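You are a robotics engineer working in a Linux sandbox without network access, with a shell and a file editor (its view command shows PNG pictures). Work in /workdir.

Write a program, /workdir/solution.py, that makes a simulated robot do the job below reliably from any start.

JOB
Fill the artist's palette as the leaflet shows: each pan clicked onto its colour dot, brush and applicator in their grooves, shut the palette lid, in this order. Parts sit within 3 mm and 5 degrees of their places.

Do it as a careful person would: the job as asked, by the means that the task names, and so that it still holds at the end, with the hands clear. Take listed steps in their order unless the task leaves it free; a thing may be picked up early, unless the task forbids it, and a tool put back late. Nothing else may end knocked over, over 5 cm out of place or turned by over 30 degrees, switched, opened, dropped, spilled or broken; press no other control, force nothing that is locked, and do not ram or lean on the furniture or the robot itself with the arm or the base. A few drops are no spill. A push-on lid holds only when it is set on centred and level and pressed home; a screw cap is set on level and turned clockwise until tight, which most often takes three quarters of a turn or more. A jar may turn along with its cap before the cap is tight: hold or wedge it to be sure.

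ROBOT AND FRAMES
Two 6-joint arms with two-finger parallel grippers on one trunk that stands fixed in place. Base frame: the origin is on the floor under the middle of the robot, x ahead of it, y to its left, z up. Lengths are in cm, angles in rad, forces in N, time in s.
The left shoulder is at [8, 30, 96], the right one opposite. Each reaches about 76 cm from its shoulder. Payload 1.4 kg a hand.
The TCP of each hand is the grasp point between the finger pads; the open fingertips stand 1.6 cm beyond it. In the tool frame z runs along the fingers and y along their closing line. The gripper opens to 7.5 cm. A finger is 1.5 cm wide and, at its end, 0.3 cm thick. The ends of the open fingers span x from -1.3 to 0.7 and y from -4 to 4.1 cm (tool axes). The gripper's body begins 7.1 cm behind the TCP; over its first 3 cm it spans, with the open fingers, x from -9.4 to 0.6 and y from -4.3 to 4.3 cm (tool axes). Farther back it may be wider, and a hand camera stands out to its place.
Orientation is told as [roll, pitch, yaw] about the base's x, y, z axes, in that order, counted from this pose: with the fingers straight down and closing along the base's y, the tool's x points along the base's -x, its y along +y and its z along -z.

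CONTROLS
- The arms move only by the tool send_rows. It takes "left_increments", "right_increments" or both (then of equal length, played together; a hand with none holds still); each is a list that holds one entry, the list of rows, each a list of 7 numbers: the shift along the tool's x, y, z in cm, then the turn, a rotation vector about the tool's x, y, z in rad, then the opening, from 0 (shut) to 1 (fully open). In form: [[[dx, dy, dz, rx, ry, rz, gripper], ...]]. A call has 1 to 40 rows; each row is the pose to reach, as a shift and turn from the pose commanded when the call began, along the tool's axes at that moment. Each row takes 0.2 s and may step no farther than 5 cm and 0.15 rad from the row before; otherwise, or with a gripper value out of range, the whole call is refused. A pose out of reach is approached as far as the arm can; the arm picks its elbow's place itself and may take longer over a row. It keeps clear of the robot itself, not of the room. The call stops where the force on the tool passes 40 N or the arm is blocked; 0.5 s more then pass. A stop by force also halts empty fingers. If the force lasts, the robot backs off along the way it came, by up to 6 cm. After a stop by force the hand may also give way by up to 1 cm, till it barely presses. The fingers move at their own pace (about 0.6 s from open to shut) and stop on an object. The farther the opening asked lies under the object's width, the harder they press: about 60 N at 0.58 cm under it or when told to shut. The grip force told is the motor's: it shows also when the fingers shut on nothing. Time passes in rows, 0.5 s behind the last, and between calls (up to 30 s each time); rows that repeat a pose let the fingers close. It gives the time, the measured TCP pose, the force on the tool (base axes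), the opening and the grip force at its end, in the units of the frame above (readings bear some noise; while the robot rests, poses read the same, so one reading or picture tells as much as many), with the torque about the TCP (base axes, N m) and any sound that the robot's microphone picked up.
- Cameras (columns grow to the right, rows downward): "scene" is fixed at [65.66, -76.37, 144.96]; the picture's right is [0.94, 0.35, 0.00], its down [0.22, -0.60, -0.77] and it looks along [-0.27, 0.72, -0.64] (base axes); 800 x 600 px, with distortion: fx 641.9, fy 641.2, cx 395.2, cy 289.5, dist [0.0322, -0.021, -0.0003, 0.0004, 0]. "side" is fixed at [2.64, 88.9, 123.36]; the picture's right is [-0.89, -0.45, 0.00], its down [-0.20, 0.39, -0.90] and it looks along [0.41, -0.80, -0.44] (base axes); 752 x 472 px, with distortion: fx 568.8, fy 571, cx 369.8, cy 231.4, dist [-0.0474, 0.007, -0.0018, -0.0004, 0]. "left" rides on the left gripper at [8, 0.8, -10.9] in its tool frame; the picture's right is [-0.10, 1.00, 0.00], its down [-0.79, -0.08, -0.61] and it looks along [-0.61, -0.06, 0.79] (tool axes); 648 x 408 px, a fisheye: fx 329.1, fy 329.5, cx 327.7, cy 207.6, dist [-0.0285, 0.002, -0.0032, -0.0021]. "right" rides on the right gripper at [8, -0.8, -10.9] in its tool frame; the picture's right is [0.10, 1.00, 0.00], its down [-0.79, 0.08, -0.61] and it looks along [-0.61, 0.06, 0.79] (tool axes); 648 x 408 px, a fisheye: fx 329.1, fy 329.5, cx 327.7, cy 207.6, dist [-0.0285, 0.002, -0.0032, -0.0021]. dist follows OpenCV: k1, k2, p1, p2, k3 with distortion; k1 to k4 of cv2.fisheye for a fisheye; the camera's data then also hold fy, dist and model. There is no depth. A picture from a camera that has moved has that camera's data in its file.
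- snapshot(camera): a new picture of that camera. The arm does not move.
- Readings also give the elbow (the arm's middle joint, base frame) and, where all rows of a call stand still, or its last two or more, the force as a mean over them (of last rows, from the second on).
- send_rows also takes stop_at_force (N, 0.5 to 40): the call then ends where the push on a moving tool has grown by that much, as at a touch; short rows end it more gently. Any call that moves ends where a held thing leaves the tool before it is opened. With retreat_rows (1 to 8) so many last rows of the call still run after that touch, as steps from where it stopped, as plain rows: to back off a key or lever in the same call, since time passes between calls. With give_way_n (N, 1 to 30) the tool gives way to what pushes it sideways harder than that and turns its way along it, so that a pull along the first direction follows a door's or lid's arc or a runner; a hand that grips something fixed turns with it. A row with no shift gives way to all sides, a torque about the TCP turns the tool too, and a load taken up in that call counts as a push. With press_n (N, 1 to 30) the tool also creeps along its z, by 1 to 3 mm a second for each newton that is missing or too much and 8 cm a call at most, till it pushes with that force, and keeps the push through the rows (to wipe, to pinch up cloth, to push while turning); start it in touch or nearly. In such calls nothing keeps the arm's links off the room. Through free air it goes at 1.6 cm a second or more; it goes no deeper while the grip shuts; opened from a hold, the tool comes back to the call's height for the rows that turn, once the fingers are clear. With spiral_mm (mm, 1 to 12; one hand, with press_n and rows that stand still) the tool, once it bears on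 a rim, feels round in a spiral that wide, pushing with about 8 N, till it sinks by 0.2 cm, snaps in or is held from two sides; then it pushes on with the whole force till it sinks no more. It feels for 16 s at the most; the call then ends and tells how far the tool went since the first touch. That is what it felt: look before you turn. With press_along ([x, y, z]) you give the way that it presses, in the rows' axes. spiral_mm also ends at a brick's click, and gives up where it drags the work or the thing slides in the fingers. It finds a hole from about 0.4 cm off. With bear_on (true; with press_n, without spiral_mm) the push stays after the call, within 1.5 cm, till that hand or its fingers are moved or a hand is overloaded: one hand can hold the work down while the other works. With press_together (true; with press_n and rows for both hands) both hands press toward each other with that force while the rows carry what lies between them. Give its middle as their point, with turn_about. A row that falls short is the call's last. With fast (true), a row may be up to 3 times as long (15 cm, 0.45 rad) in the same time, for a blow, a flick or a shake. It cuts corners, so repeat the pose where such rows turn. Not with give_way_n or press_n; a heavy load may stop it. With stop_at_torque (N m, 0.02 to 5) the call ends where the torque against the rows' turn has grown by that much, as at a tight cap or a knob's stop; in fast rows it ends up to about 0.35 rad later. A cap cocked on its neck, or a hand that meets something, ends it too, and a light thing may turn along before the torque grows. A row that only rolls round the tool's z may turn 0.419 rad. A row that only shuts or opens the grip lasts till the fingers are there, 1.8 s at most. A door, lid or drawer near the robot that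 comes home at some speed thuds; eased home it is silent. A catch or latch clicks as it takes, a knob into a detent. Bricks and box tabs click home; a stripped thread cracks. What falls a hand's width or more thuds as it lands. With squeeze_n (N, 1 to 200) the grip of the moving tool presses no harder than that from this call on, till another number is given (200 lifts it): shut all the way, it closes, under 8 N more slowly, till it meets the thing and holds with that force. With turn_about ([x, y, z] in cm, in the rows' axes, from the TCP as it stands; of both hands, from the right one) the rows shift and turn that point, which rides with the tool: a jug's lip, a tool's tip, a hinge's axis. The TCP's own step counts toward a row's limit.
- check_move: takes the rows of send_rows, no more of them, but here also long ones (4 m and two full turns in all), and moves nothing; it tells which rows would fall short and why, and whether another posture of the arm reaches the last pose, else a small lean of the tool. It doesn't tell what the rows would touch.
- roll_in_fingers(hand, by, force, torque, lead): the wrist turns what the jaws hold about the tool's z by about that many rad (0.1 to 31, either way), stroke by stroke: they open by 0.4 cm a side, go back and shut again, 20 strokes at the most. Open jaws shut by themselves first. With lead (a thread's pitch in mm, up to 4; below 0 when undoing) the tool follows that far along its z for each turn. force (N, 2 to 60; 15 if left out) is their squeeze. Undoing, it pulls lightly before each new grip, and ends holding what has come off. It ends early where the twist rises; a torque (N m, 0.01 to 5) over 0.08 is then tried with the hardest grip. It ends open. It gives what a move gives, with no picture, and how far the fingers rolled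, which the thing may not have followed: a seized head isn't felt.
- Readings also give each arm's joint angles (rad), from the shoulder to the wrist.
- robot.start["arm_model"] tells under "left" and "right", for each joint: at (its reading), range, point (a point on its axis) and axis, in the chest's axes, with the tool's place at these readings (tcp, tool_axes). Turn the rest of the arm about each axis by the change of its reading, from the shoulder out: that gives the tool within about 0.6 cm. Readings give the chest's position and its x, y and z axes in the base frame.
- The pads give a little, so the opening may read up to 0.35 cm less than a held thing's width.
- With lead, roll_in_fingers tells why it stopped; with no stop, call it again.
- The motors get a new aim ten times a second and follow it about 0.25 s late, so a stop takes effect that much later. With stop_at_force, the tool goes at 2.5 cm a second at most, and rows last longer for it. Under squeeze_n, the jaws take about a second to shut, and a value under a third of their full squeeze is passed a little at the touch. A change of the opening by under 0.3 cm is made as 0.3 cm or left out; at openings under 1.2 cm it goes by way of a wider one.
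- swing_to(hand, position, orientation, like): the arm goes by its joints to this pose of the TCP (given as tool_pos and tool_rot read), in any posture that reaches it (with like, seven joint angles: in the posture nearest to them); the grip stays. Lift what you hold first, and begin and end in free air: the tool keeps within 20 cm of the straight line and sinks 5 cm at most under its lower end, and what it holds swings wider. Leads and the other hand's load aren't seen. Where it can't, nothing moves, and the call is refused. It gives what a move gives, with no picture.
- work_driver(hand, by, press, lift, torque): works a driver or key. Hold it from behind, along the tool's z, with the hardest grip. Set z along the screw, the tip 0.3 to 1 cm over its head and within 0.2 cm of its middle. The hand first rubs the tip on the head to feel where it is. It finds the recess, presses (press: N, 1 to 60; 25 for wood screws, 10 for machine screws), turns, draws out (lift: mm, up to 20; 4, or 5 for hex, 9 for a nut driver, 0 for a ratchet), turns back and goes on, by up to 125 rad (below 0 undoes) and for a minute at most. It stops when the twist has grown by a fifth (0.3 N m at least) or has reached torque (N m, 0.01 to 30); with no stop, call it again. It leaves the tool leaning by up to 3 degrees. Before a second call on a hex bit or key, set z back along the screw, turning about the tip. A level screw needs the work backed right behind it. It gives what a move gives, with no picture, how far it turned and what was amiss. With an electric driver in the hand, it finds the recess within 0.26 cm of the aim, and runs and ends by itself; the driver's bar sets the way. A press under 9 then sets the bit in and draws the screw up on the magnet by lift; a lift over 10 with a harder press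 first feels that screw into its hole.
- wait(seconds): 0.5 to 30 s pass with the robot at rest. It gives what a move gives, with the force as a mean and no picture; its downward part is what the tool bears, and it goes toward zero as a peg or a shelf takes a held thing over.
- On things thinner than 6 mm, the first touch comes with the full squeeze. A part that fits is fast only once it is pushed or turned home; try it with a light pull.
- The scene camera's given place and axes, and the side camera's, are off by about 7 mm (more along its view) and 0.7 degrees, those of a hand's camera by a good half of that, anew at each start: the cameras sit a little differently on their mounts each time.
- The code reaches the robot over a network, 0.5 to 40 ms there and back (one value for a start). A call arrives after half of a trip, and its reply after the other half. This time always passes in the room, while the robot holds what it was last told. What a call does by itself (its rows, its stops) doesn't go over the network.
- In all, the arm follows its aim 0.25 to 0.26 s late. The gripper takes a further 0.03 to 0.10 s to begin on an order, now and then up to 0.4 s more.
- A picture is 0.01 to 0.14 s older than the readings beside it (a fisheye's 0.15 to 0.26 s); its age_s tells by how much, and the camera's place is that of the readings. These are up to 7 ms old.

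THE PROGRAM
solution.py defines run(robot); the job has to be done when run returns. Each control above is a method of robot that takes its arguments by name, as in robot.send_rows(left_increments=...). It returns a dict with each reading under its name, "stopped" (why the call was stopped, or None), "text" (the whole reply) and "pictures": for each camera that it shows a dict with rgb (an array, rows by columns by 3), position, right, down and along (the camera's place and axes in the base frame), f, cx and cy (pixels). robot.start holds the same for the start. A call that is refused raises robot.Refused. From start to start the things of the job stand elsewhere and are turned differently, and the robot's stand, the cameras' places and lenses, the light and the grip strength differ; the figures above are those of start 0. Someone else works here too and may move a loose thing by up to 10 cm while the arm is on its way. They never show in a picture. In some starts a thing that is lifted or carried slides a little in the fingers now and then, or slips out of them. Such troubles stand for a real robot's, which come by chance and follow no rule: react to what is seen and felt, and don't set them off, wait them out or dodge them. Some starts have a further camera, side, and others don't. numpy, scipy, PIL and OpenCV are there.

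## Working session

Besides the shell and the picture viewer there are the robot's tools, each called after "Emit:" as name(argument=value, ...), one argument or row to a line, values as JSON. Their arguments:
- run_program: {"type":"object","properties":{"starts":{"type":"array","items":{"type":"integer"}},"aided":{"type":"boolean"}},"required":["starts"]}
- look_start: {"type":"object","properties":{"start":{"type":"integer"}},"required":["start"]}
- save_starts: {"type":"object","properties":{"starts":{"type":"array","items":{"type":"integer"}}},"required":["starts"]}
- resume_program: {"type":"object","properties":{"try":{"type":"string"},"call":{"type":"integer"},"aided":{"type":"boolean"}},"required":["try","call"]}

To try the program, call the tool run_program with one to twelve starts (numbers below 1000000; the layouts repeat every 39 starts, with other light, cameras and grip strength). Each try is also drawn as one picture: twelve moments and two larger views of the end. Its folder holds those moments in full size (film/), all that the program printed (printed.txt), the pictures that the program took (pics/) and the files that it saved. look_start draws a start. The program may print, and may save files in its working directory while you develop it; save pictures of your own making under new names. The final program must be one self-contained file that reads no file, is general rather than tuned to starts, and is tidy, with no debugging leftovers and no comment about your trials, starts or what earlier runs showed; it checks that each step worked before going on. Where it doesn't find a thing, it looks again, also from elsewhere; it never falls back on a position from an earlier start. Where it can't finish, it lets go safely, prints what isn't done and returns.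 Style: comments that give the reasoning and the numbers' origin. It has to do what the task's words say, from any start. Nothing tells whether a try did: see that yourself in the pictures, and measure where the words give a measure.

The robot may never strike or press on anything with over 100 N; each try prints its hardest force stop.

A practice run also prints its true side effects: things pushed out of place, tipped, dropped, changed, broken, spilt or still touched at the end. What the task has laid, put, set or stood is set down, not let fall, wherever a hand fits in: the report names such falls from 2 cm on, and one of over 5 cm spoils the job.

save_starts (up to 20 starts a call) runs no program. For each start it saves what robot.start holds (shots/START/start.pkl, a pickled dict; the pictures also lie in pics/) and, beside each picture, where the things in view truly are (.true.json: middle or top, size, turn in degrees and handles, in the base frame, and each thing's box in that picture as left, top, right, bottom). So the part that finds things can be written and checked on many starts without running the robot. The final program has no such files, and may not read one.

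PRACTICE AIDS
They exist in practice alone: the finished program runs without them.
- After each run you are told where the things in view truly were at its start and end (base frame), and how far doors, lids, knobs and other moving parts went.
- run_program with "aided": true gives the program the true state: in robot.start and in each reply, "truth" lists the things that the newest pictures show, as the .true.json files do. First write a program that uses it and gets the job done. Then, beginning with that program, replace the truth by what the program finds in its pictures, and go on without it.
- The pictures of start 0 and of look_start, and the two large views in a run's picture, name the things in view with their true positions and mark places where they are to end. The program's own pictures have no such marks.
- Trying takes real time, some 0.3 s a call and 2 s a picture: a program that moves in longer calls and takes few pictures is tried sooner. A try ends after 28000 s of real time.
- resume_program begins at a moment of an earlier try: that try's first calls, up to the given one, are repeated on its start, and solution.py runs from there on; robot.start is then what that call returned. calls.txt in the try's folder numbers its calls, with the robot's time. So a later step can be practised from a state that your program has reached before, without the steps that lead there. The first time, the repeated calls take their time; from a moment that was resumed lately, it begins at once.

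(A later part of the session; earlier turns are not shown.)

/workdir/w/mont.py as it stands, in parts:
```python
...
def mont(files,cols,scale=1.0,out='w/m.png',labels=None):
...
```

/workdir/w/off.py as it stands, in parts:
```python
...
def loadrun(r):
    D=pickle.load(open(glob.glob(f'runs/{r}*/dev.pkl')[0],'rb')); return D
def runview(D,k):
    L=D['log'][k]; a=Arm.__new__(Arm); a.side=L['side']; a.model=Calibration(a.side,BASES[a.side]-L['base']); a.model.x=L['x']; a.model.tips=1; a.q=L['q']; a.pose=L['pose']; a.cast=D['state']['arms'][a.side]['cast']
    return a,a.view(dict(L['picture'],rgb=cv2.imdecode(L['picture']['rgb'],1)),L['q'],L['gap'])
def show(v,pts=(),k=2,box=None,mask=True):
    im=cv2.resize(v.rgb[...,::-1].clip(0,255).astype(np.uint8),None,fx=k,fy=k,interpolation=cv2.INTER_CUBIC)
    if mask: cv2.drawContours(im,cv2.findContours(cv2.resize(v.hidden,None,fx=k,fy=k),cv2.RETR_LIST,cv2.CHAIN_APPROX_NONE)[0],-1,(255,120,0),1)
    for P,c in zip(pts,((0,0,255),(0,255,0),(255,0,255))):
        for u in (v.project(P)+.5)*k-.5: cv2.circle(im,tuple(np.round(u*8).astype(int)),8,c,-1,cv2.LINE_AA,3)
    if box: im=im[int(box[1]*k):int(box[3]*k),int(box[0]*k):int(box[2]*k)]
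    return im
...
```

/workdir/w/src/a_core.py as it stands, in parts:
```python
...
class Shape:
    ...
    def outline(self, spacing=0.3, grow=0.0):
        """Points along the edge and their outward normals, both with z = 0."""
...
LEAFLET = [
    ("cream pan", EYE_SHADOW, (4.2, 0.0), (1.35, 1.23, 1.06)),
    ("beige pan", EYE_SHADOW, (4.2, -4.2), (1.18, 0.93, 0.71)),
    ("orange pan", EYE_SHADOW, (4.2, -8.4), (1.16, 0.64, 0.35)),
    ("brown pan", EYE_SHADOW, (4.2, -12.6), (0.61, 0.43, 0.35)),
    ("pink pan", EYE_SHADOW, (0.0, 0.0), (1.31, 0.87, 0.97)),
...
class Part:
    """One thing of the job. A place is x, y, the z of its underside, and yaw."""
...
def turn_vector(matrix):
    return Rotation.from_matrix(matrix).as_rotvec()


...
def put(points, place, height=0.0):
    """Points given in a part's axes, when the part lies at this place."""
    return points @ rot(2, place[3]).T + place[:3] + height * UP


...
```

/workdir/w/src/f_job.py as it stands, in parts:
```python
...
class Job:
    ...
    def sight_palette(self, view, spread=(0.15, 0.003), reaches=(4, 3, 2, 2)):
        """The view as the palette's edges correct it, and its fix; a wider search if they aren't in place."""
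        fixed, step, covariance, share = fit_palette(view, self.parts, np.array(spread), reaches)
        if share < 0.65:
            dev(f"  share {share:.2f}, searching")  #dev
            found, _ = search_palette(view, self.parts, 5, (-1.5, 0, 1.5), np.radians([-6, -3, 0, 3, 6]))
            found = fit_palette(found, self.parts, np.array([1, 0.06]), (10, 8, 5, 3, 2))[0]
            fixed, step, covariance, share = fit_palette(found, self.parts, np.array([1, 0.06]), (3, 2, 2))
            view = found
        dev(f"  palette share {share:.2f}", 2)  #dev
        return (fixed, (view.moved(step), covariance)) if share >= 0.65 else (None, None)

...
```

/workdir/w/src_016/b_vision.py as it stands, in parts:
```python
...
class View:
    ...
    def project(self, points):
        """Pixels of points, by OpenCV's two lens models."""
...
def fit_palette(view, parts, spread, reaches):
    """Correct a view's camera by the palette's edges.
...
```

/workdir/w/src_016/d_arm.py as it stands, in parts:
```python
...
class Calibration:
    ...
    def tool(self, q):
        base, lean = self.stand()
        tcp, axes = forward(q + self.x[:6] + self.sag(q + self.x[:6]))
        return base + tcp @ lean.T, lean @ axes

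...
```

```bash
cd /workdir && grep -n '' runs/017_start114/dev.txt | sed -n '/brown blusher: right \[-19. -10.\] tilt 3 skew 0.00 to home t=1676/,/t=1980/p' | grep -v 'settle err\|parts' | cut -c1-200 | head -90
```

```text
773:brown blusher: right [-19. -10.] tilt 3 skew 0.00 to home t=1676
775:~  picture 144 t=1684 real=1067
776:~  spot moved [ 0.03 -0.03 -0.03  0.01] [vs truth [-27.32  37.52   0.02] a-50.7 tilt 0]
778:~  gripped gap 4.72 miss [-0.09  0.   -0.17]
779:~  picture 145 t=1690 real=1071
781:~  picture 146 t=1700 real=1078
782:~  palette share 0.83
783:~  align 0 err [ 0.17  0.14  0.19 -0.1 ] share 0.48 inhand [-0.06  0.01 -0.13  0.05] model [-0.15 -0.15  0.04  0.  ] [vs truth [-12.72  28.91   1.56] a-5.9 tilt 0]
789:~  picture 147 t=1715 real=1088
790:~  palette share 0.75
791:~  align 1 err [ 0.02  0.09  0.19 -0.05] share 0.79 inhand [ 0.05 -0.   -0.11  0.07] model [-0.17 -0.16  0.03 -0.  ] [vs truth [-12.57  28.96   1.56] a-6.0 tilt 0]
797:~  picture 148 t=1731 real=1097
798:~  palette share 0.79
799:~  align 2 err [-0.01  0.14  0.08 -0.08] share 0.80 inhand [ 0.03 -0.01 -0.04  0.09] model [-0.16 -0.18  0.03 -0.  ] [vs truth [-12.54  28.91   1.67] a-5.9 tilt 0]
805:~  picture 149 t=1747 real=1106
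806:~  palette share 0.80
807:~  align 3 err [ 0.11 -0.1  -0.01 -0.08] share 0.73 inhand [-0.01  0.01  0.    0.08] model [-0.16 -0.14  0.04 -0.  ] [vs truth [-12.66  29.15   1.76] a-5.9 tilt 0]
813:~  picture 150 t=1762 real=1115
814:~  palette share 0.78
815:~  align 4 err [ 0.1  -0.06  0.25 -0.46] share 0.73 inhand [ 0.04 -0.01 -0.04  0.08] model [-0.22 -0.18  0.02 -0.  ] [vs truth [-12.65  29.11   1.5 ] a-5.5 tilt 0]
816:~  lowered by [-0.04 -0.23 -0.35] of 0.55 heard  F [3.7, 1.3, 2.1]
817:~  picture 151 t=1766 real=1118
818:  share 0.26, searching
819:~  palette share 0.81
820:  released after 5: err [ 0.12 -0.02  0.   -0.01] share 0.45 [vs truth [-12.43  29.03   1.05] a-6.2 tilt 0]
822:  push 16 heard  proud 0.51
823:  push 23 heard  proud 0.52
824:SETBACK brown blusher: it has not gone home, and stands 0.5 cm proud
825:brown blusher: right [ -4. -19.] tilt 3 skew 0.00 to [-19.    -9.95] t=1781
827:~  picture 152 t=1784 real=1130
828:~  spot moved [ 0.19  0.22 -0.18 -0.  ] [vs truth [-12.23  29.25   1.02] a-6.3 tilt 0]
831:~  gripped gap 4.72 miss [-0.01 -0.   -0.11]
832:~  picture 153 t=1793 real=1136
834:brown blusher: right [-19. -10.] tilt 3 skew 0.00 to home t=1807
836:~  picture 154 t=1810 real=1146
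837:~  spot moved [-0.09 -0.27 -0.01 -0.02] [vs truth [-27.44  37.28   0.04] a82.7 tilt 0]
839:~  gripped gap 4.72 miss [ 0.03  0.   -0.22]
840:~  picture 155 t=1815 real=1150
842:~  picture 156 t=1824 real=1156
843:~  palette share 0.79
844:~  align 0 err [ 0.2   0.2   0.15 -0.11] share 0.68 inhand [ 0.13  0.   -0.14  0.19] model [-0.15 -0.15  0.04  0.  ] [vs truth [-12.75  28.85   1.6 ] a-5.9 tilt 0]
850:~  picture 157 t=1840 real=1166
851:~  palette share 0.75
852:~  align 1 err [ 0.03 -0.03  0.01  0.06] share 0.84 inhand [ 0.02  0.   -0.04 -0.07] model [-0.17 -0.2   0.02 -0.  ] [vs truth [-12.58  29.08   1.74] a-6.1 tilt 0]
853:~  lowered by [-0.01 -0.04 -0.53] of 0.79 heard  F [-0.6, 0.0, 0.8]
854:~  picture 158 t=1844 real=1169
855:  share 0.10, searching
856:~  palette share 0.85
857:  released after 12: err [0.18 0.03 0.   0.  ] share 0.59 [vs truth [-12.37  29.08   1.05] a-6.0 tilt 0]
859:  push 16 heard  proud 0.62
860:  push 23 heard  proud 0.56
861:SETBACK brown blusher: it has not gone home, and stands 0.6 cm proud
862:brown blusher: right [ -4. -18.] tilt 15 skew 0.00 to [-19.   -14.75] t=1859
864:~  picture 159 t=1862 real=1181
865:~  spot moved [ 0.16  0.13 -0.15 -0.01] [vs truth [-12.21  29.22   1.05] a-6.4 tilt 0]
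868:~  gripped gap 4.7 miss [ 0.01  0.   -0.08]
869:~  picture 160 t=1871 real=1187
871:brown blusher: right [-19. -15.] tilt 3 skew 0.00 to home t=1885
873:~  picture 161 t=1888 real=1197
874:  spot moved [-0.11 -0.5  -0.01 -0.01] [vs truth [-27.46  32.05   0.04] a83.4 tilt 0]
876:~  gripped gap 4.72 miss [-0.19  0.   -0.08]
877:~  picture 162 t=1893 real=1201
879:~  picture 163 t=1902 real=1207
880:~  palette share 0.80
881:~  align 0 err [ 0.07  0.19  0.19 -0.52] share 0.73 inhand [ 0.21  0.01 -0.13  0.28] model [-0.14 -0.17  0.03 -0.  ] [vs truth [-12.62  28.86   1.56] a-5.5 tilt 0]
887:~  picture 164 t=1918 real=1216
888:~  palette share 0.81
889:~  align 1 err [-0.21 -0.13 -0.01 -0.03] share 0.84 inhand [ 0.06  0.01 -0.08 -0.01] model [-0.17 -0.2   0.02 -0.  ] [vs truth [-12.34  29.18   1.76] a-6.0 tilt 0]
895:~  picture 165 t=1933 real=1225
896:~  palette share 0.78
897:~  align 2 err [ 0.08 -0.1   0.37 -0.05] share 0.82 inhand [ 0.02  0.   -0.04  0.07] model [-0.17 -0.18  0.01 -0.  ] [vs truth [-12.63  29.15   1.38] a-5.9 tilt 0]
903:~  picture 166 t=1949 real=1235
904:~  palette share 0.82
905:~  align 3 err [ 0.02  0.11 -0.19 -0.32] share 0.82 inhand [ 0.02  0.01 -0.03  0.15] model [-0.15 -0.15  0.03 -0.  ] [vs truth [-12.57  28.94   1.94] a-5.7 tilt 0]
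910:~  picture 167 t=1961 real=1242
911:~  palette share 0.81
912:~  align 4 err [ 0.    0.05 -0.04  0.08] share 0.84 inhand [-0.   -0.    0.01 -0.2 ] model [-0.14 -0.18  0.03 -0.  ] [vs truth [-12.55  29.     1.79] a-6.1 tilt 0]
913:~  lowered by [ 0.01  0.04 -0.65] of 0.84 heard  F [1.8, 0.3, 3.3]
914:~  picture 168 t=1966 real=1246
915:~  palette share 0.80
916:~  released after 22: err [-0.11 -0.02  0.   -0.01] share 0.59 [vs truth [-12.66  29.03   1.05] a-6.2 tilt 0]
918:  push 16 heard  proud 0.49
919:  push 23 heard  proud 0.46
920:SETBACK brown blusher: it has not gone home, and stands 0.5 cm proud
921:brown blusher: right [ -4. -18.] tilt 3 skew 0.00 to [-18.95 -10.  ] t=1980
```

```bash
cd /workdir && cat > w/q14.py <<'E'
from off import *
ims=[];lab=[]
for a in sys.argv[1:]:
    r,k,name=a.split(':'); D=loadrun(r); arm,v=runview(D,int(k)); p=[Part(*e) for e in LEAFLET if e[0].startswith(name.replace('_',' '))][0]
    parts=[Part(*e) for e in LEAFLET]
    for q,(pl,done) in zip(parts,D['log'][int(k)]['parts']): q.place,q.done=pl,done
    f,step,cov,share=fit_palette(v,parts,np.array([.15,.003]),(4,3,2,2))
    u=v.project(p.home[:3]); b=np.r_[u-[100,75],u+[100,75]]; b+=np.tile(np.maximum(0,-b[:2])-np.maximum(0,b[2:]-[648,408]),2)
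    ims.append(show(f,[put(p.kind.well.outline(.25)[0],p.home,.5)],k=3,box=b.round())); lab.append(a+f' {share:.2f}')
mont(ims,min(3,len(ims)),labels=lab)
E
python w/q14.py 017_start114:{150,151,152,157,158,168}:brown_b
```

```text
Traceback (most recent call last):
  File "/workdir/w/q14.py", line 9, in <module>
    ims.append(show(f,[put(p.kind.well.outline(.25)[0],p.home,.5)],k=3,box=b.round())); lab.append(a+f' {share:.2f}')
               ~~~~^^^^^^^^^^^^^^^^^^^^^^^^^^^^^^^^^^^^^^^^^^^^^^^^^^^^^^^^^^^^^^^^^^
  File "/workdir/w/off.py", line 32, in show
    if box: im=im[int(box[1]*k):int(box[3]*k),int(box[0]*k):int(box[2]*k)]
       ^^^
ValueError: The truth value of an array with more than one element is ambiguous. Use a.any() or a.all()
```

```bash
cd /workdir && sed -i 's/box=b.round())/box=list(b.round()))/' w/q14.py && python w/q14.py 017_start114:{150,151,152,157,158,168}:brown_b && grep -n "def fit_palette" -A48 w/src/b_vision.py
```

```text
201:def fit_palette(view, parts, spread, reaches):
202-    """Correct a view's camera by the palette's edges.
203-
204-    Gives the corrected view, the correction that the picture alone asks for with
205-    its covariance, and the share of the expected edges that were found in place.
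206-    """
207-    points, normals, contrasts = palette_edges(view, parts)
208-    if len(points) < 40:
209-        return view, None, None, 0.0
210-    x, information, gradient, good = fit_edges(
211-        view, lambda x: (view.moved(x), points), lambda x: (normals, contrasts), np.repeat(spread, 3), reaches)
212-    covariance = np.linalg.inv(information + np.diag(np.repeat([3.0, 0.2], 3) ** -2.0))
213-    return view.moved(x), x + covariance @ gradient, covariance, good.mean()
214-
215-
216-def palette_template(parts, step, filled=False):
217-    points = grid(FIXTURE, 0.0, step / 5)
218-    image = np.where(within(PLATE, points)[..., None], WHITE, 0.45)
219-    for part in parts:
220-        image[distance_to(part.kind.well, part.home, points) < 0] = 0.75 * WHITE
221-        if part.done or filled:
222-            image[distance_to(part.kind.face, part.home, points) < 0] = part.colour
223-        elif part.kind.pan:
224-            image[np.linalg.norm(points[..., :2] - part.home[:2], axis=-1) < DOT_RADIUS] = part.colour
225-    return cv2.resize(image.astype(np.float32), None, fx=0.2, fy=0.2, interpolation=cv2.INTER_AREA)
226-
227-
228-def search_palette(view, parts, reach, heights, yaws):
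229-    """Find the palette by its whole pattern, up to reach from where it is expected.
230-
231-    Gives the view shifted and turned to match, and the correlation reached.
232-    """
233-    step = 0.25
234-    template = palette_template(parts, step)
235-    area = np.add(FIXTURE, [-reach, reach, -reach, reach])
236-    best, best_score = view, -1.0
237-    for height in heights:
238-        for yaw in yaws:
239-            turned = view.moved(np.r_[rot(2, yaw) @ view.position - view.position + height * UP, yaw * UP])
240-            pixels = turned.project(grid(area, -0.1, step))
241-            image = turned.colours(pixels)
242-            image[~turned.shows(pixels)] = np.median(image)
243-            scores = cv2.matchTemplate(image, template, cv2.TM_CCOEFF_NORMED)
244-            if scores.max() > best_score:
245-                shift = (np.array(np.unravel_index(scores.argmax(), scores.shape)) - 0.4) * step - reach
246-                best, best_score = turned.moved(np.r_[-shift, 0, 0, 0, 0]), scores.max()
247-    return best, best_score
248-
249-
```

View /workdir/w/m.png

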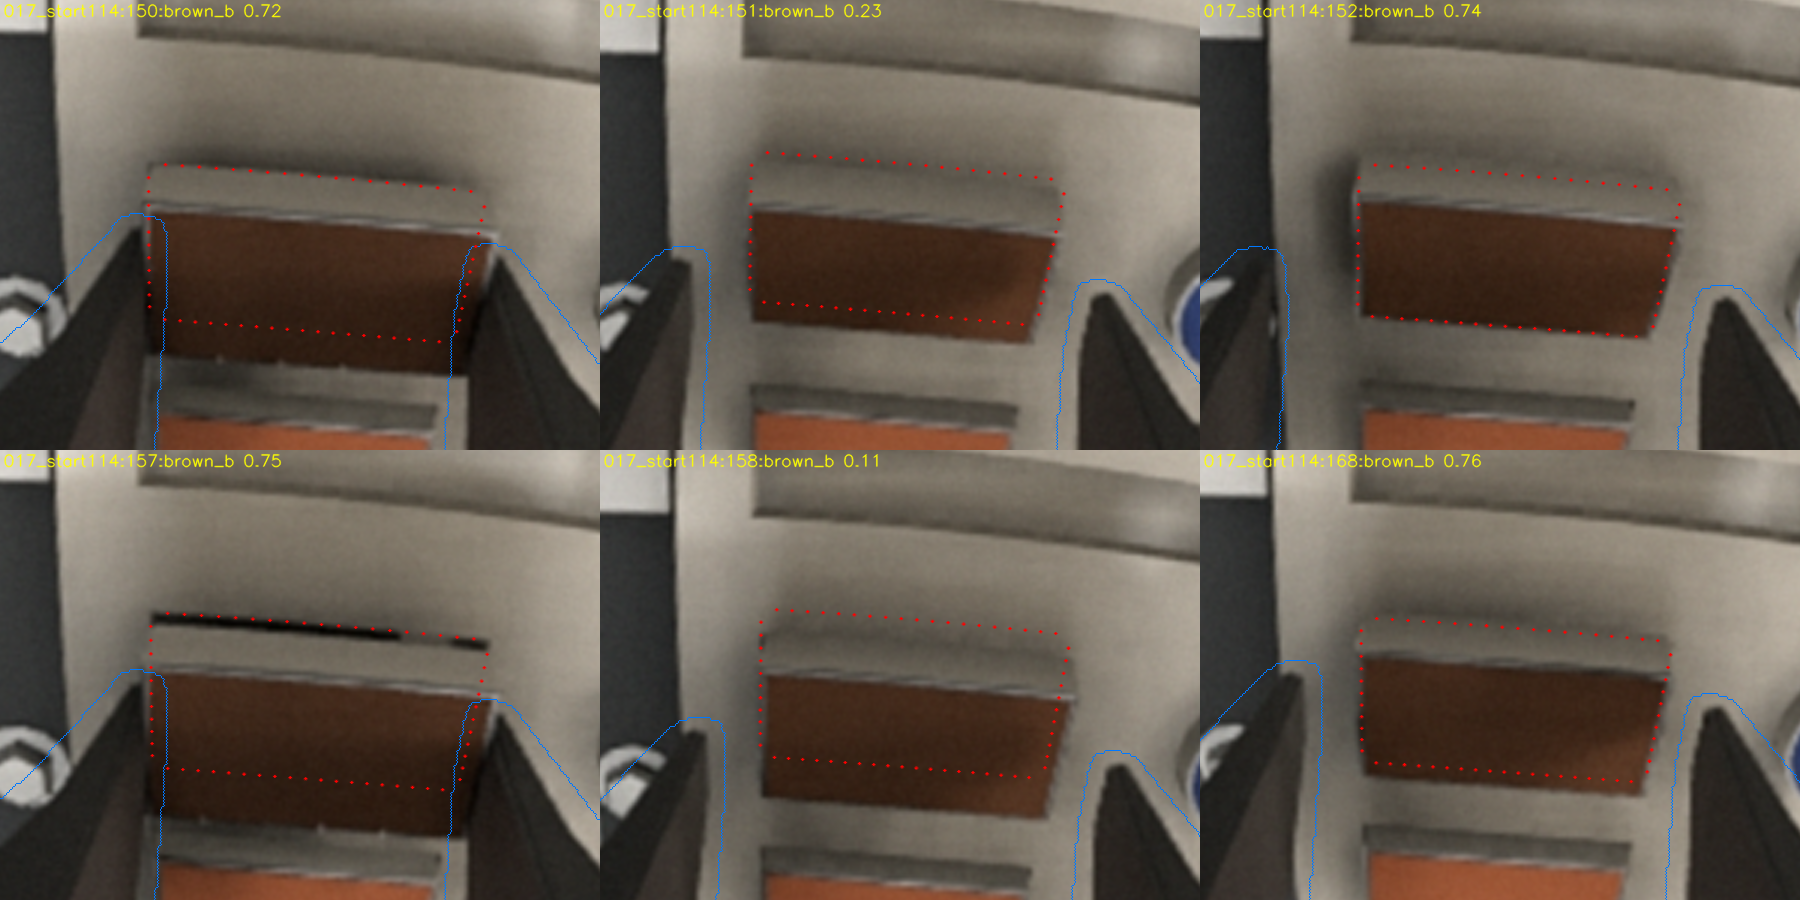

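```bash
cd /workdir && sed -n 780,821p runs/017_start114/dev.txt | grep 'settle err' | cut -c1-150 | head -30; cat > w/q15.py <<'E'
from off import *
D=loadrun('017_start114')
for k in list(range(144,172)):
    arm,v=runview(D,k); parts=[Part(*e) for e in LEAFLET]
    for q,(pl,done) in zip(parts,D['log'][k]['parts']): q.place,q.done=pl,done
    f,step,cov,share=fit_palette(v,parts,np.array([.5,.02]),(10,6,4,3,2,2))
    tip=arm.model.tool(arm.q)[0]; turn=f.axes@v.axes.T
    print(k,D['log'][k]['load'],np.degrees(arm.q).round(1),'tipoff',f.position+turn@(tip-v.position)-tip,'rot',np.degrees(turn_vector(turn)),round(share,2))
E
python w/q15.py
```

```text
~  settle err [ 0.03 -0.01 -0.1   0.01] lag [ 0.09  0.6  -0.33  0.05  0.33  0.19]
~  settle err [-0.04 -0.05 -0.01 -0.31] lag [ 0.13  0.7  -0.56  0.1   0.29 -0.07]
~  settle err [-0.08 -0.1  -0.06  0.31] lag [ 0.11  0.53 -0.38 -0.2   0.08  0.22]
~  settle err [ 0.13 -0.04  0.08 -0.31] lag [ 0.22  0.62 -0.36 -0.07  0.07  0.02]
~  settle err [-0.03  0.13 -0.01  0.33] lag [ 0.11  0.76 -0.67  0.23  0.23  0.23]
~  settle err [-0.06 -0.08 -0.08  0.03] lag [ 0.11  1.46 -1.53  1.09  0.08  0.26]
~  settle err [-0.29 -0.02 -0.18 -0.06] lag [ 0.02  0.86 -0.84  0.23  0.13  0.12]
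~  settle err [-0.02  0.02 -0.17 -0.06] lag [-0.02  0.9  -1.3   0.69  0.09  0.01]
~  settle err [ 0.03 -0.01  0.1   0.  ] lag [ 0.05  1.36 -1.72  1.16  0.2   0.08]
~  settle err [-0.09 -0.1  -0.11  0.11] lag [ 0.08  0.91 -1.1   0.58  0.12  0.22]
~  settle err [-0.04 -0.11 -0.05  0.06] lag [ 0.18  1.48 -1.72  1.35  0.18  0.38]
~  settle err [-0.18 -0.11 -0.16 -0.43] lag [ 0.31  1.11 -1.42  0.81  0.39  0.07]
~  settle err [-0.06  0.05 -0.02  0.35] lag [ 0.11  0.27 -0.56 -0.04  0.1   0.23]
~  settle err [0.19 0.12 0.36 0.13] lag [ 0.05  0.68 -0.49  0.08  0.05  0.3 ]
~  settle err [ 0.02 -0.06 -0.11 -0.14] lag [ 0.21  0.61 -0.61  0.26  0.29  0.31]
~  settle err [-0.1   0.05 -0.   -0.04] lag [ 0.1   1.47 -1.47  1.12  0.24  0.16]
~  settle err [-0.22 -0.19 -0.34  0.08] lag [ 0.17  1.3  -1.72  1.19  0.18  0.31]
~  settle err [-0.1   0.08  0.01 -0.32] lag [ 0.11  0.44 -0.86  0.33  0.29 -0.07]
~  settle err [0.12 0.08 0.19 0.36] lag [-0.01  0.37 -0.21  0.05  0.08  0.17]
~  settle err [-0.1  -0.14  0.06 -0.43] lag [ 0.12  1.04 -1.07  0.53  0.1  -0.13]
~  settle err [-0.08  0.12 -0.18  0.37] lag [-0.03  0.48 -0.4   0.2   0.19  0.08]
~  settle err [-0.04 -0.11  0.17 -0.18] lag [ 0.04  1.02 -1.08  0.36  0.08 -0.02]
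144 0 [ 50.   42.8  90.6  49.4  -3.7 -84.3] tipoff [-0.02  0.09 -0.13] rot [-0.09  0.09 -0.09] 0.87
145 0 [ 49.7  46.6  91.   45.8  -4.1 -84.2] tipoff [-0.09  0.08  0.05] rot [0.31 0.01 0.24] 0.91
146 12 [24.  70.8 39.9 69.6  0.6 24.9] tipoff [-0.15 -0.15  0.03] rot [-0.06 -0.05  0.03] 0.73
147 12 [24.1 71.4 38.4 70.5  0.9 25. ] tipoff [-0.16 -0.15  0.03] rot [-0.03  0.1  -0.01] 0.74
148 12 [24.  71.3 38.3 70.7  0.7 25. ] tipoff [-0.16 -0.18  0.03] rot [ 0.01  0.01 -0.1 ] 0.72
149 12 [24.2 70.5 39.6 70.   0.8 25.3] tipoff [-0.16 -0.13  0.04] rot [-0.04  0.01 -0.04] 0.77
150 12 [24.2 72.2 36.8 71.6  0.7 25. ] tipoff [-0.21 -0.18  0.02] rot [-0.06  0.15 -0.02] 0.73
151 0 [24.  71.3 35.3 74.7  0.9 25.2] tipoff [-0.3   0.01 -0.16] rot [-0.04 -0.05  0.17] 0.79
152 0 [23.8 71.  37.1 72.4  0.8 25.1] tipoff [-0.17 -0.2  -0.01] rot [0.09 0.04 0.03] 0.77
153 0 [23.9 74.  34.7 71.9  0.7 25.1] tipoff [-0.23 -0.14  0.03] rot [ 0.01 -0.14  0.03] 0.7
154 0 [ 48.1  47.5  81.2  52.   -3.  -40.8] tipoff [-0.05 -0.14  0.02] rot [-0.08  0.03  0.05] 0.84
155 0 [ 48.5  50.4  83.9  46.9  -2.5 -39.4] tipoff [-0.14 -0.22  0.12] rot [-0.06  0.41  0.06] 0.82
156 12 [24.1 70.7 40.1 69.7  1.  25.1] tipoff [-0.15 -0.15  0.04] rot [-0.03  0.    0.04] 0.72
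157 12 [24.2 71.8 37.4 71.2  0.9 25.3] tipoff [-0.17 -0.19  0.01] rot [-0.05 -0.   -0.01] 0.73
158 0 [24.2 72.2 33.1 75.6  0.9 25.3] tipoff [-0.34 -0.21 -0.33] rot [-0.19  0.32 -0.01] 0.75
159 0 [25.8 55.4 67.4 47.   6.  25.9] tipoff [-0.07 -0.12  0.05] rot [-0.06 -0.02 -0.07] 0.74
160 0 [25.9 57.2 67.5 45.   6.5 26.5] tipoff [-0.06 -0.14  0.04] rot [-0.09 -0.06 -0.14] 0.74
161 0 [ 43.6  40.5  94.4  46.2  -3.1 -45.3] tipoff [-0.1  -0.08 -0.03] rot [-0.13 -0.04 -0.12] 0.84
162 0 [ 43.2  43.2  97.4  41.   -2.9 -45.1] tipoff [-0.12 -0.12 -0.03] rot [-0.15  0.07 -0.03] 0.83
163 12 [24.2 69.6 42.  68.7  0.9 24.8] tipoff [-0.14 -0.17  0.03] rot [-0.09  0.07 -0.1 ] 0.72
164 12 [24.3 71.  38.6 70.7  0.8 25.4] tipoff [-0.16 -0.2   0.02] rot [ 0.05 -0.01 -0.06] 0.75
165 12 [24.5 70.4 40.5 69.6  0.9 25.5] tipoff [-0.17 -0.17  0.02] rot [-0.02  0.09 -0.11] 0.73
166 12 [24.2 70.1 39.8 70.8  1.  25.2] tipoff [-0.15 -0.16  0.04] rot [ 0.    0.02 -0.12] 0.75
167 12 [24.3 69.6 41.2 69.6  0.8 25.5] tipoff [-0.14 -0.18  0.03] rot [ 0.06  0.06 -0.1 ] 0.73
168 0 [24.2 70.2 38.5 73.   0.7 25.9] tipoff [-0.18 -0.17  0.01] rot [-0.08  0.02  0.01] 0.73
169 0 [ 29.1  64.7  50.4  67.2  -3.2 -59.6] tipoff [-0.08 -0.11  0.12] rot [ 0.4  -0.26 -0.04] 0.68
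170 0 [ 29.6  65.7  51.3  64.5  -2.9 -59. ] tipoff [-0.12 -0.15  0.05] rot [ 0.34 -0.31 -0.22] 0.6
171 0 [40.6 52.6 73.8 59.3 -2.9 41.6] tipoff [-0. -0.  0.] rot [ 0. -0.  0.] 0.0
```

```bash
cd /workdir && grep -v '^~' runs/017_start91/dev.txt | grep -v '^  cal\|^parts off: $\|^search' | cut -c1-230 | awk '!seen[substr($0,1,60)]++' | head -50; grep -v '^~' runs/017_start80/dev.txt | grep -v '^  cal\|^model\|^   resid\|^parts off: $\|^search' | cut -c1-170 | awk '!seen[substr($0,1,70)]++' | sed -n 3,60p
```

```text
palette score 0.66
origin [40.4   5.15 75.4 ]
  share 0.14, searching
  share 0.33, searching
model left off [-0.08  0.29 -0.08  1.25 -0.29 -1.64] base [ 0.38  0.01 -0.16] lean [ 0.16 -0.79] mount [ 0.05 -0.29 -0.06] [0.29 0.16 0.33] sag [0.03 0.01 0.44 0.81]
   resid tip [0.02 0.02 0.06] rot [0.08 0.1  0.04] tips [ 0.64 -0.45 -0.15  0.46]
  share 0.17, searching
model right off [-0.07  0.31 -0.38  1.22  0.49 -2.44] base [ 0.18  0.19 -0.37] lean [ 0.11 -1.04] mount [ 0.7  -0.05 -0.54] [ 0.47 -0.08 -0.2 ] sag [ 0.06 -0.01  0.84  1.68]
   resid tip [0.03 0.04 0.07] rot [0.07 0.11 0.1 ] tips [ 0.09 -1.21 -0.85 -0.96]
leaflet [ 0.68 15.5  -2.22]
cream pan: left [-20.   6.] tilt -18 skew 0.00 to home t=90
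  spot: cream pan not there
parts off: red pan [vs truth [-0.34 -0.16  0.05] tilt 0]
cream pan: right [-20.   6.] tilt -15 skew 0.00 to home t=195
parts off: applicator [vs truth [ 0.91  0.64 -0.02] a0.4 tilt 0]
cream pan: left [-20.   6.] tilt -18 skew 0.00 to home t=215
cream pan: right [-20.   6.] tilt -15 skew 0.00 to home t=239
cream pan: left [-20.   6.] tilt -18 skew 0.00 to home t=258
SETBACK cream pan: the left arm did not get there: row 9 (row 9: the arm would meet the robot's body; short by 1.0 cm and 0.017 rad)
SETBACK cream pan: the left arm did not get there: row 1 (row 1: the arm would meet the robot's body; short by 0.3 cm and 0.07 rad)
SETBACK beige pan: the left arm did not get there: row 1 (row 1: the arm would meet the robot's body; short by 0.3 cm and 0.087 rad)
SETBACK orange pan: the left arm did not get there: row 1 (row 1: the arm would meet the robot's body; short by 0.4 cm and 0.087 rad)
SETBACK brown pan: the left arm did not get there: row 1 (row 1: the arm would meet the robot's body; short by 0.4 cm and 0.087 rad)
SETBACK pink pan: the left arm did not get there: row 1 (row 1: the arm would meet the robot's body; short by 0.3 cm and 0.087 rad)
SETBACK red pan: the left arm did not get there: row 1 (row 1: the arm would meet the robot's body; short by 0.3 cm and 0.087 rad)
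SETBACK purple pan: the left arm did not get there: row 1 (row 1: the arm would meet the robot's body; short by 0.3 cm and 0.087 rad)
SETBACK black pan: the left arm did not get there: row 1 (row 1: the arm would meet the robot's body; short by 0.4 cm and 0.087 rad)
SETBACK yellow pan: the left arm did not get there: row 1 (row 1: the arm would meet the robot's body; short by 0.3 cm and 0.087 rad)
SETBACK green pan: the left arm did not get there: row 1 (row 1: the arm would meet the robot's body; short by 0.3 cm and 0.087 rad)
SETBACK teal pan: the left arm did not get there: row 1 (row 1: the arm would meet the robot's body; short by 0.3 cm and 0.087 rad)
SETBACK blue pan: the left arm did not get there: row 1 (row 1: the arm would meet the robot's body; short by 0.3 cm and 0.087 rad)
SETBACK pink blusher: the left arm did not get there: row 1 (row 1: the arm would meet the robot's body; short by 0.3 cm and 0.087 rad)
SETBACK orange blusher: the left arm did not get there: row 1 (row 1: the arm would meet the robot's body; short by 0.3 cm and 0.087 rad)
SETBACK brown blusher: the left arm did not get there: row 1 (row 1: the arm would meet the robot's body; short by 0.3 cm and 0.087 rad)
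SETBACK stopped: the palette is not full
SETBACK withdrawing: the left arm did not get there: row 1 (row 1: the arm would meet the robot's body; short by 0.3 cm and 0.087 rad)
END t=544 real=317 done 0 pictures 29
  share 0.28, searching
  share 0.22, searching
  share 0.16, searching
leaflet [ 0.61 12.5  -2.22]
cream pan: left [-19.  -0.] tilt 21 skew 0.00 to home t=201
  align 0 err [ 0.16 -0.08  0.   -0.  ] share 0.10 inhand [0. 0. 0. 0.] model [-0.08 -0.    0.02  0.  ] [vs truth [-0.11 -0.07  0.05] tilt 0]
  align 1 err [ 0.01 -0.02 -0.15 -0.  ] share 0.07 inhand [0. 0. 0. 0.] model [-0.07  0.01  0.04  0.  ] [vs truth [-0.06 -0.03  0.  ] tilt 0]
lid 130 to 82: right [ 17.73 -20.02  11.68   1.07   1.45   0.26]
  clasp 84.5 score 0.58
beige pan: right [ 14. -23.] tilt 45 skew 0.00 to [-18.89  15.18] t=283
lid 85 to 130: right [  6.53 -19.98  15.62   1.1    1.44   0.15]
  clasp 129.8 score 0.40
beige pan: right [-19.  15.] tilt 27 skew 0.00 to home t=336
  spot: beige pan not there
beige pan: right [-20.   6.] tilt 27 skew 0.00 to home t=354
  align 0 err [-0.09 -0.   -0.06  0.  ] share 0.30 inhand [0.12 0.06 0.   0.  ] model [-0.02 -0.08  0.03  0.  ] [vs truth [-0.16 -0.05  0.01] tilt 0]
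  align 1 err [-0.06 -0.05  0.04 -0.  ] share 0.30 inhand [ 0.11 -0.01 -0.    0.  ] model [-0.05 -0.04  0.03  0.  ] [vs truth [0.01 0.   0.01] tilt 0]
  align 2 err [-0.19 -0.03 -0.54 -0.  ] share 0.30 inhand [ 0.02 -0.04 -0.    0.  ] model [-0.05 -0.03  0.05 -0.  ] [vs truth [ 0.04 -0.02 -0.01] tilt 0]
  align 3 err [0.1  0.02 0.3  0.  ] share 0.27 inhand [0. 0. 0. 0.] model [-0.   -0.06  0.03 -0.  ] [vs truth [0.05 0.03 0.05] tilt 1]
  push 16 heard snap proud 0.26
orange pan: left [-10.  17.] tilt 30 skew 0.00 to home t=266
  align 0 err [ 0.13  0.11 -0.06 -0.  ] share 0.37 inhand [ 0.05 -0.02 -0.03  0.  ] model [-0.03 -0.01  0.03  0.  ] [vs truth [ 0.02 -0.06  0.01] tilt 0]
  share 0.52, searching
  released after 3: err [ 0.7  -0.53  0.   -0.  ] share 0.83 [vs truth [ 0.65 -0.58 -0.04] tilt 0]
SETBACK orange pan: it lies 0.9 cm off its well
orange pan: right [ 5. -9.] tilt 27 skew 0.00 to [-18.74 -19.93] t=434
  spot: orange pan not there
SETBACK orange pan: it lies out of reach
brown pan: right [ 17. -38.] tilt 36 skew 0.00 to home t=658
  spot: brown pan not there
brown pan: right [ 17. -38.] tilt 36 skew 0.00 to home t=673
  align 0 err [0.25 0.08 0.24 0.  ] share 0.37 inhand [-0.07  0.03 -0.02  0.  ] model [-0.06 -0.02  0.03  0.  ] [vs truth [-0.3  -0.13  0.01] tilt 1]
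  align 1 err [-0.08  0.15  0.03  0.  ] share 0.37 inhand [ 0.02 -0.06  0.    0.  ] model [-0.01 -0.08  0.05 -0.  ] [vs truth [-0.27 -0.2   0.02] tilt 0]
  align 2 err [ 0.02 -0.   -0.03  0.  ] share 0.30 inhand [ 0.01  0.01 -0.    0.  ] model [ 0.02 -0.04  0.19 -0.  ] [vs truth [-0.27 -0.15  0.08] tilt 0]
  released after 3: err [0.15 0.15 0.   0.  ] share 0.20 [vs truth [-0.2  -0.1  -0.35] tilt 22]
  push 16 heard  proud 0.55
  push 23 heard  proud 0.59
SETBACK brown pan: it has not gone home, and stands 0.6 cm proud
brown pan: right [  5. -12.] tilt 21 skew 0.00 to [-18.76 -19.86] t=744
brown pan: right [  5. -12.] tilt 18 skew 0.00 to [-18.8 -20.2] t=778
brown pan: right [  5. -12.] tilt 18 skew 0.00 to [-18.71 -20.  ] t=794
brown pan: right [  5. -12.] tilt 18 skew 0.00 to [-18.75 -19.86] t=818
brown pan: right [  5. -12.] tilt 24 skew 0.00 to [-18.74 -19.93] t=830
brown pan: right [  5. -12.] tilt 18 skew 0.00 to [-18.71 -20.  ] t=844
brown pan: right [  5. -13.] tilt 21 skew 0.00 to [-18.86 -19.76] t=859
brown pan: right [  5. -12.] tilt 21 skew 0.00 to [-18.8 -19.8] t=877
brown pan: right [  5. -13.] tilt 21 skew 0.00 to [-18.73 -19.93] t=894
brown pan: right [  5. -12.] tilt 18 skew 0.00 to [-18.75 -19.86] t=930
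brown pan: right [  5. -12.] tilt 21 skew 0.00 to [-18.73 -20.07] t=1034
brown pan: right [  5. -12.] tilt 21 skew 0.00 to [-18.76 -19.86] t=1069
brown pan: right [  5. -12.] tilt 18 skew 0.00 to [-18.72 -19.93] t=1089
brown pan: right [  5. -12.] tilt 18 skew 0.00 to [-18.72 -19.93] t=1117
brown pan: right [  5. -12.] tilt 24 skew 0.00 to [-18.74 -19.93] t=1136
brown pan: right [  5. -12.] tilt 21 skew 0.00 to [-18.76 -20.14] t=1160
brown pan: right [  5. -12.] tilt 21 skew 0.00 to [-18.8 -19.8] t=1177
brown pan: right [  5. -12.] tilt 21 skew 0.00 to [-18.73 -19.93] t=1200
brown pan: right [  5. -12.] tilt 24 skew 0.00 to [-18.74 -19.93] t=1225
parts off: brown pan [vs truth [-0.39 -0.18 -0.1 ] tilt 21]
```

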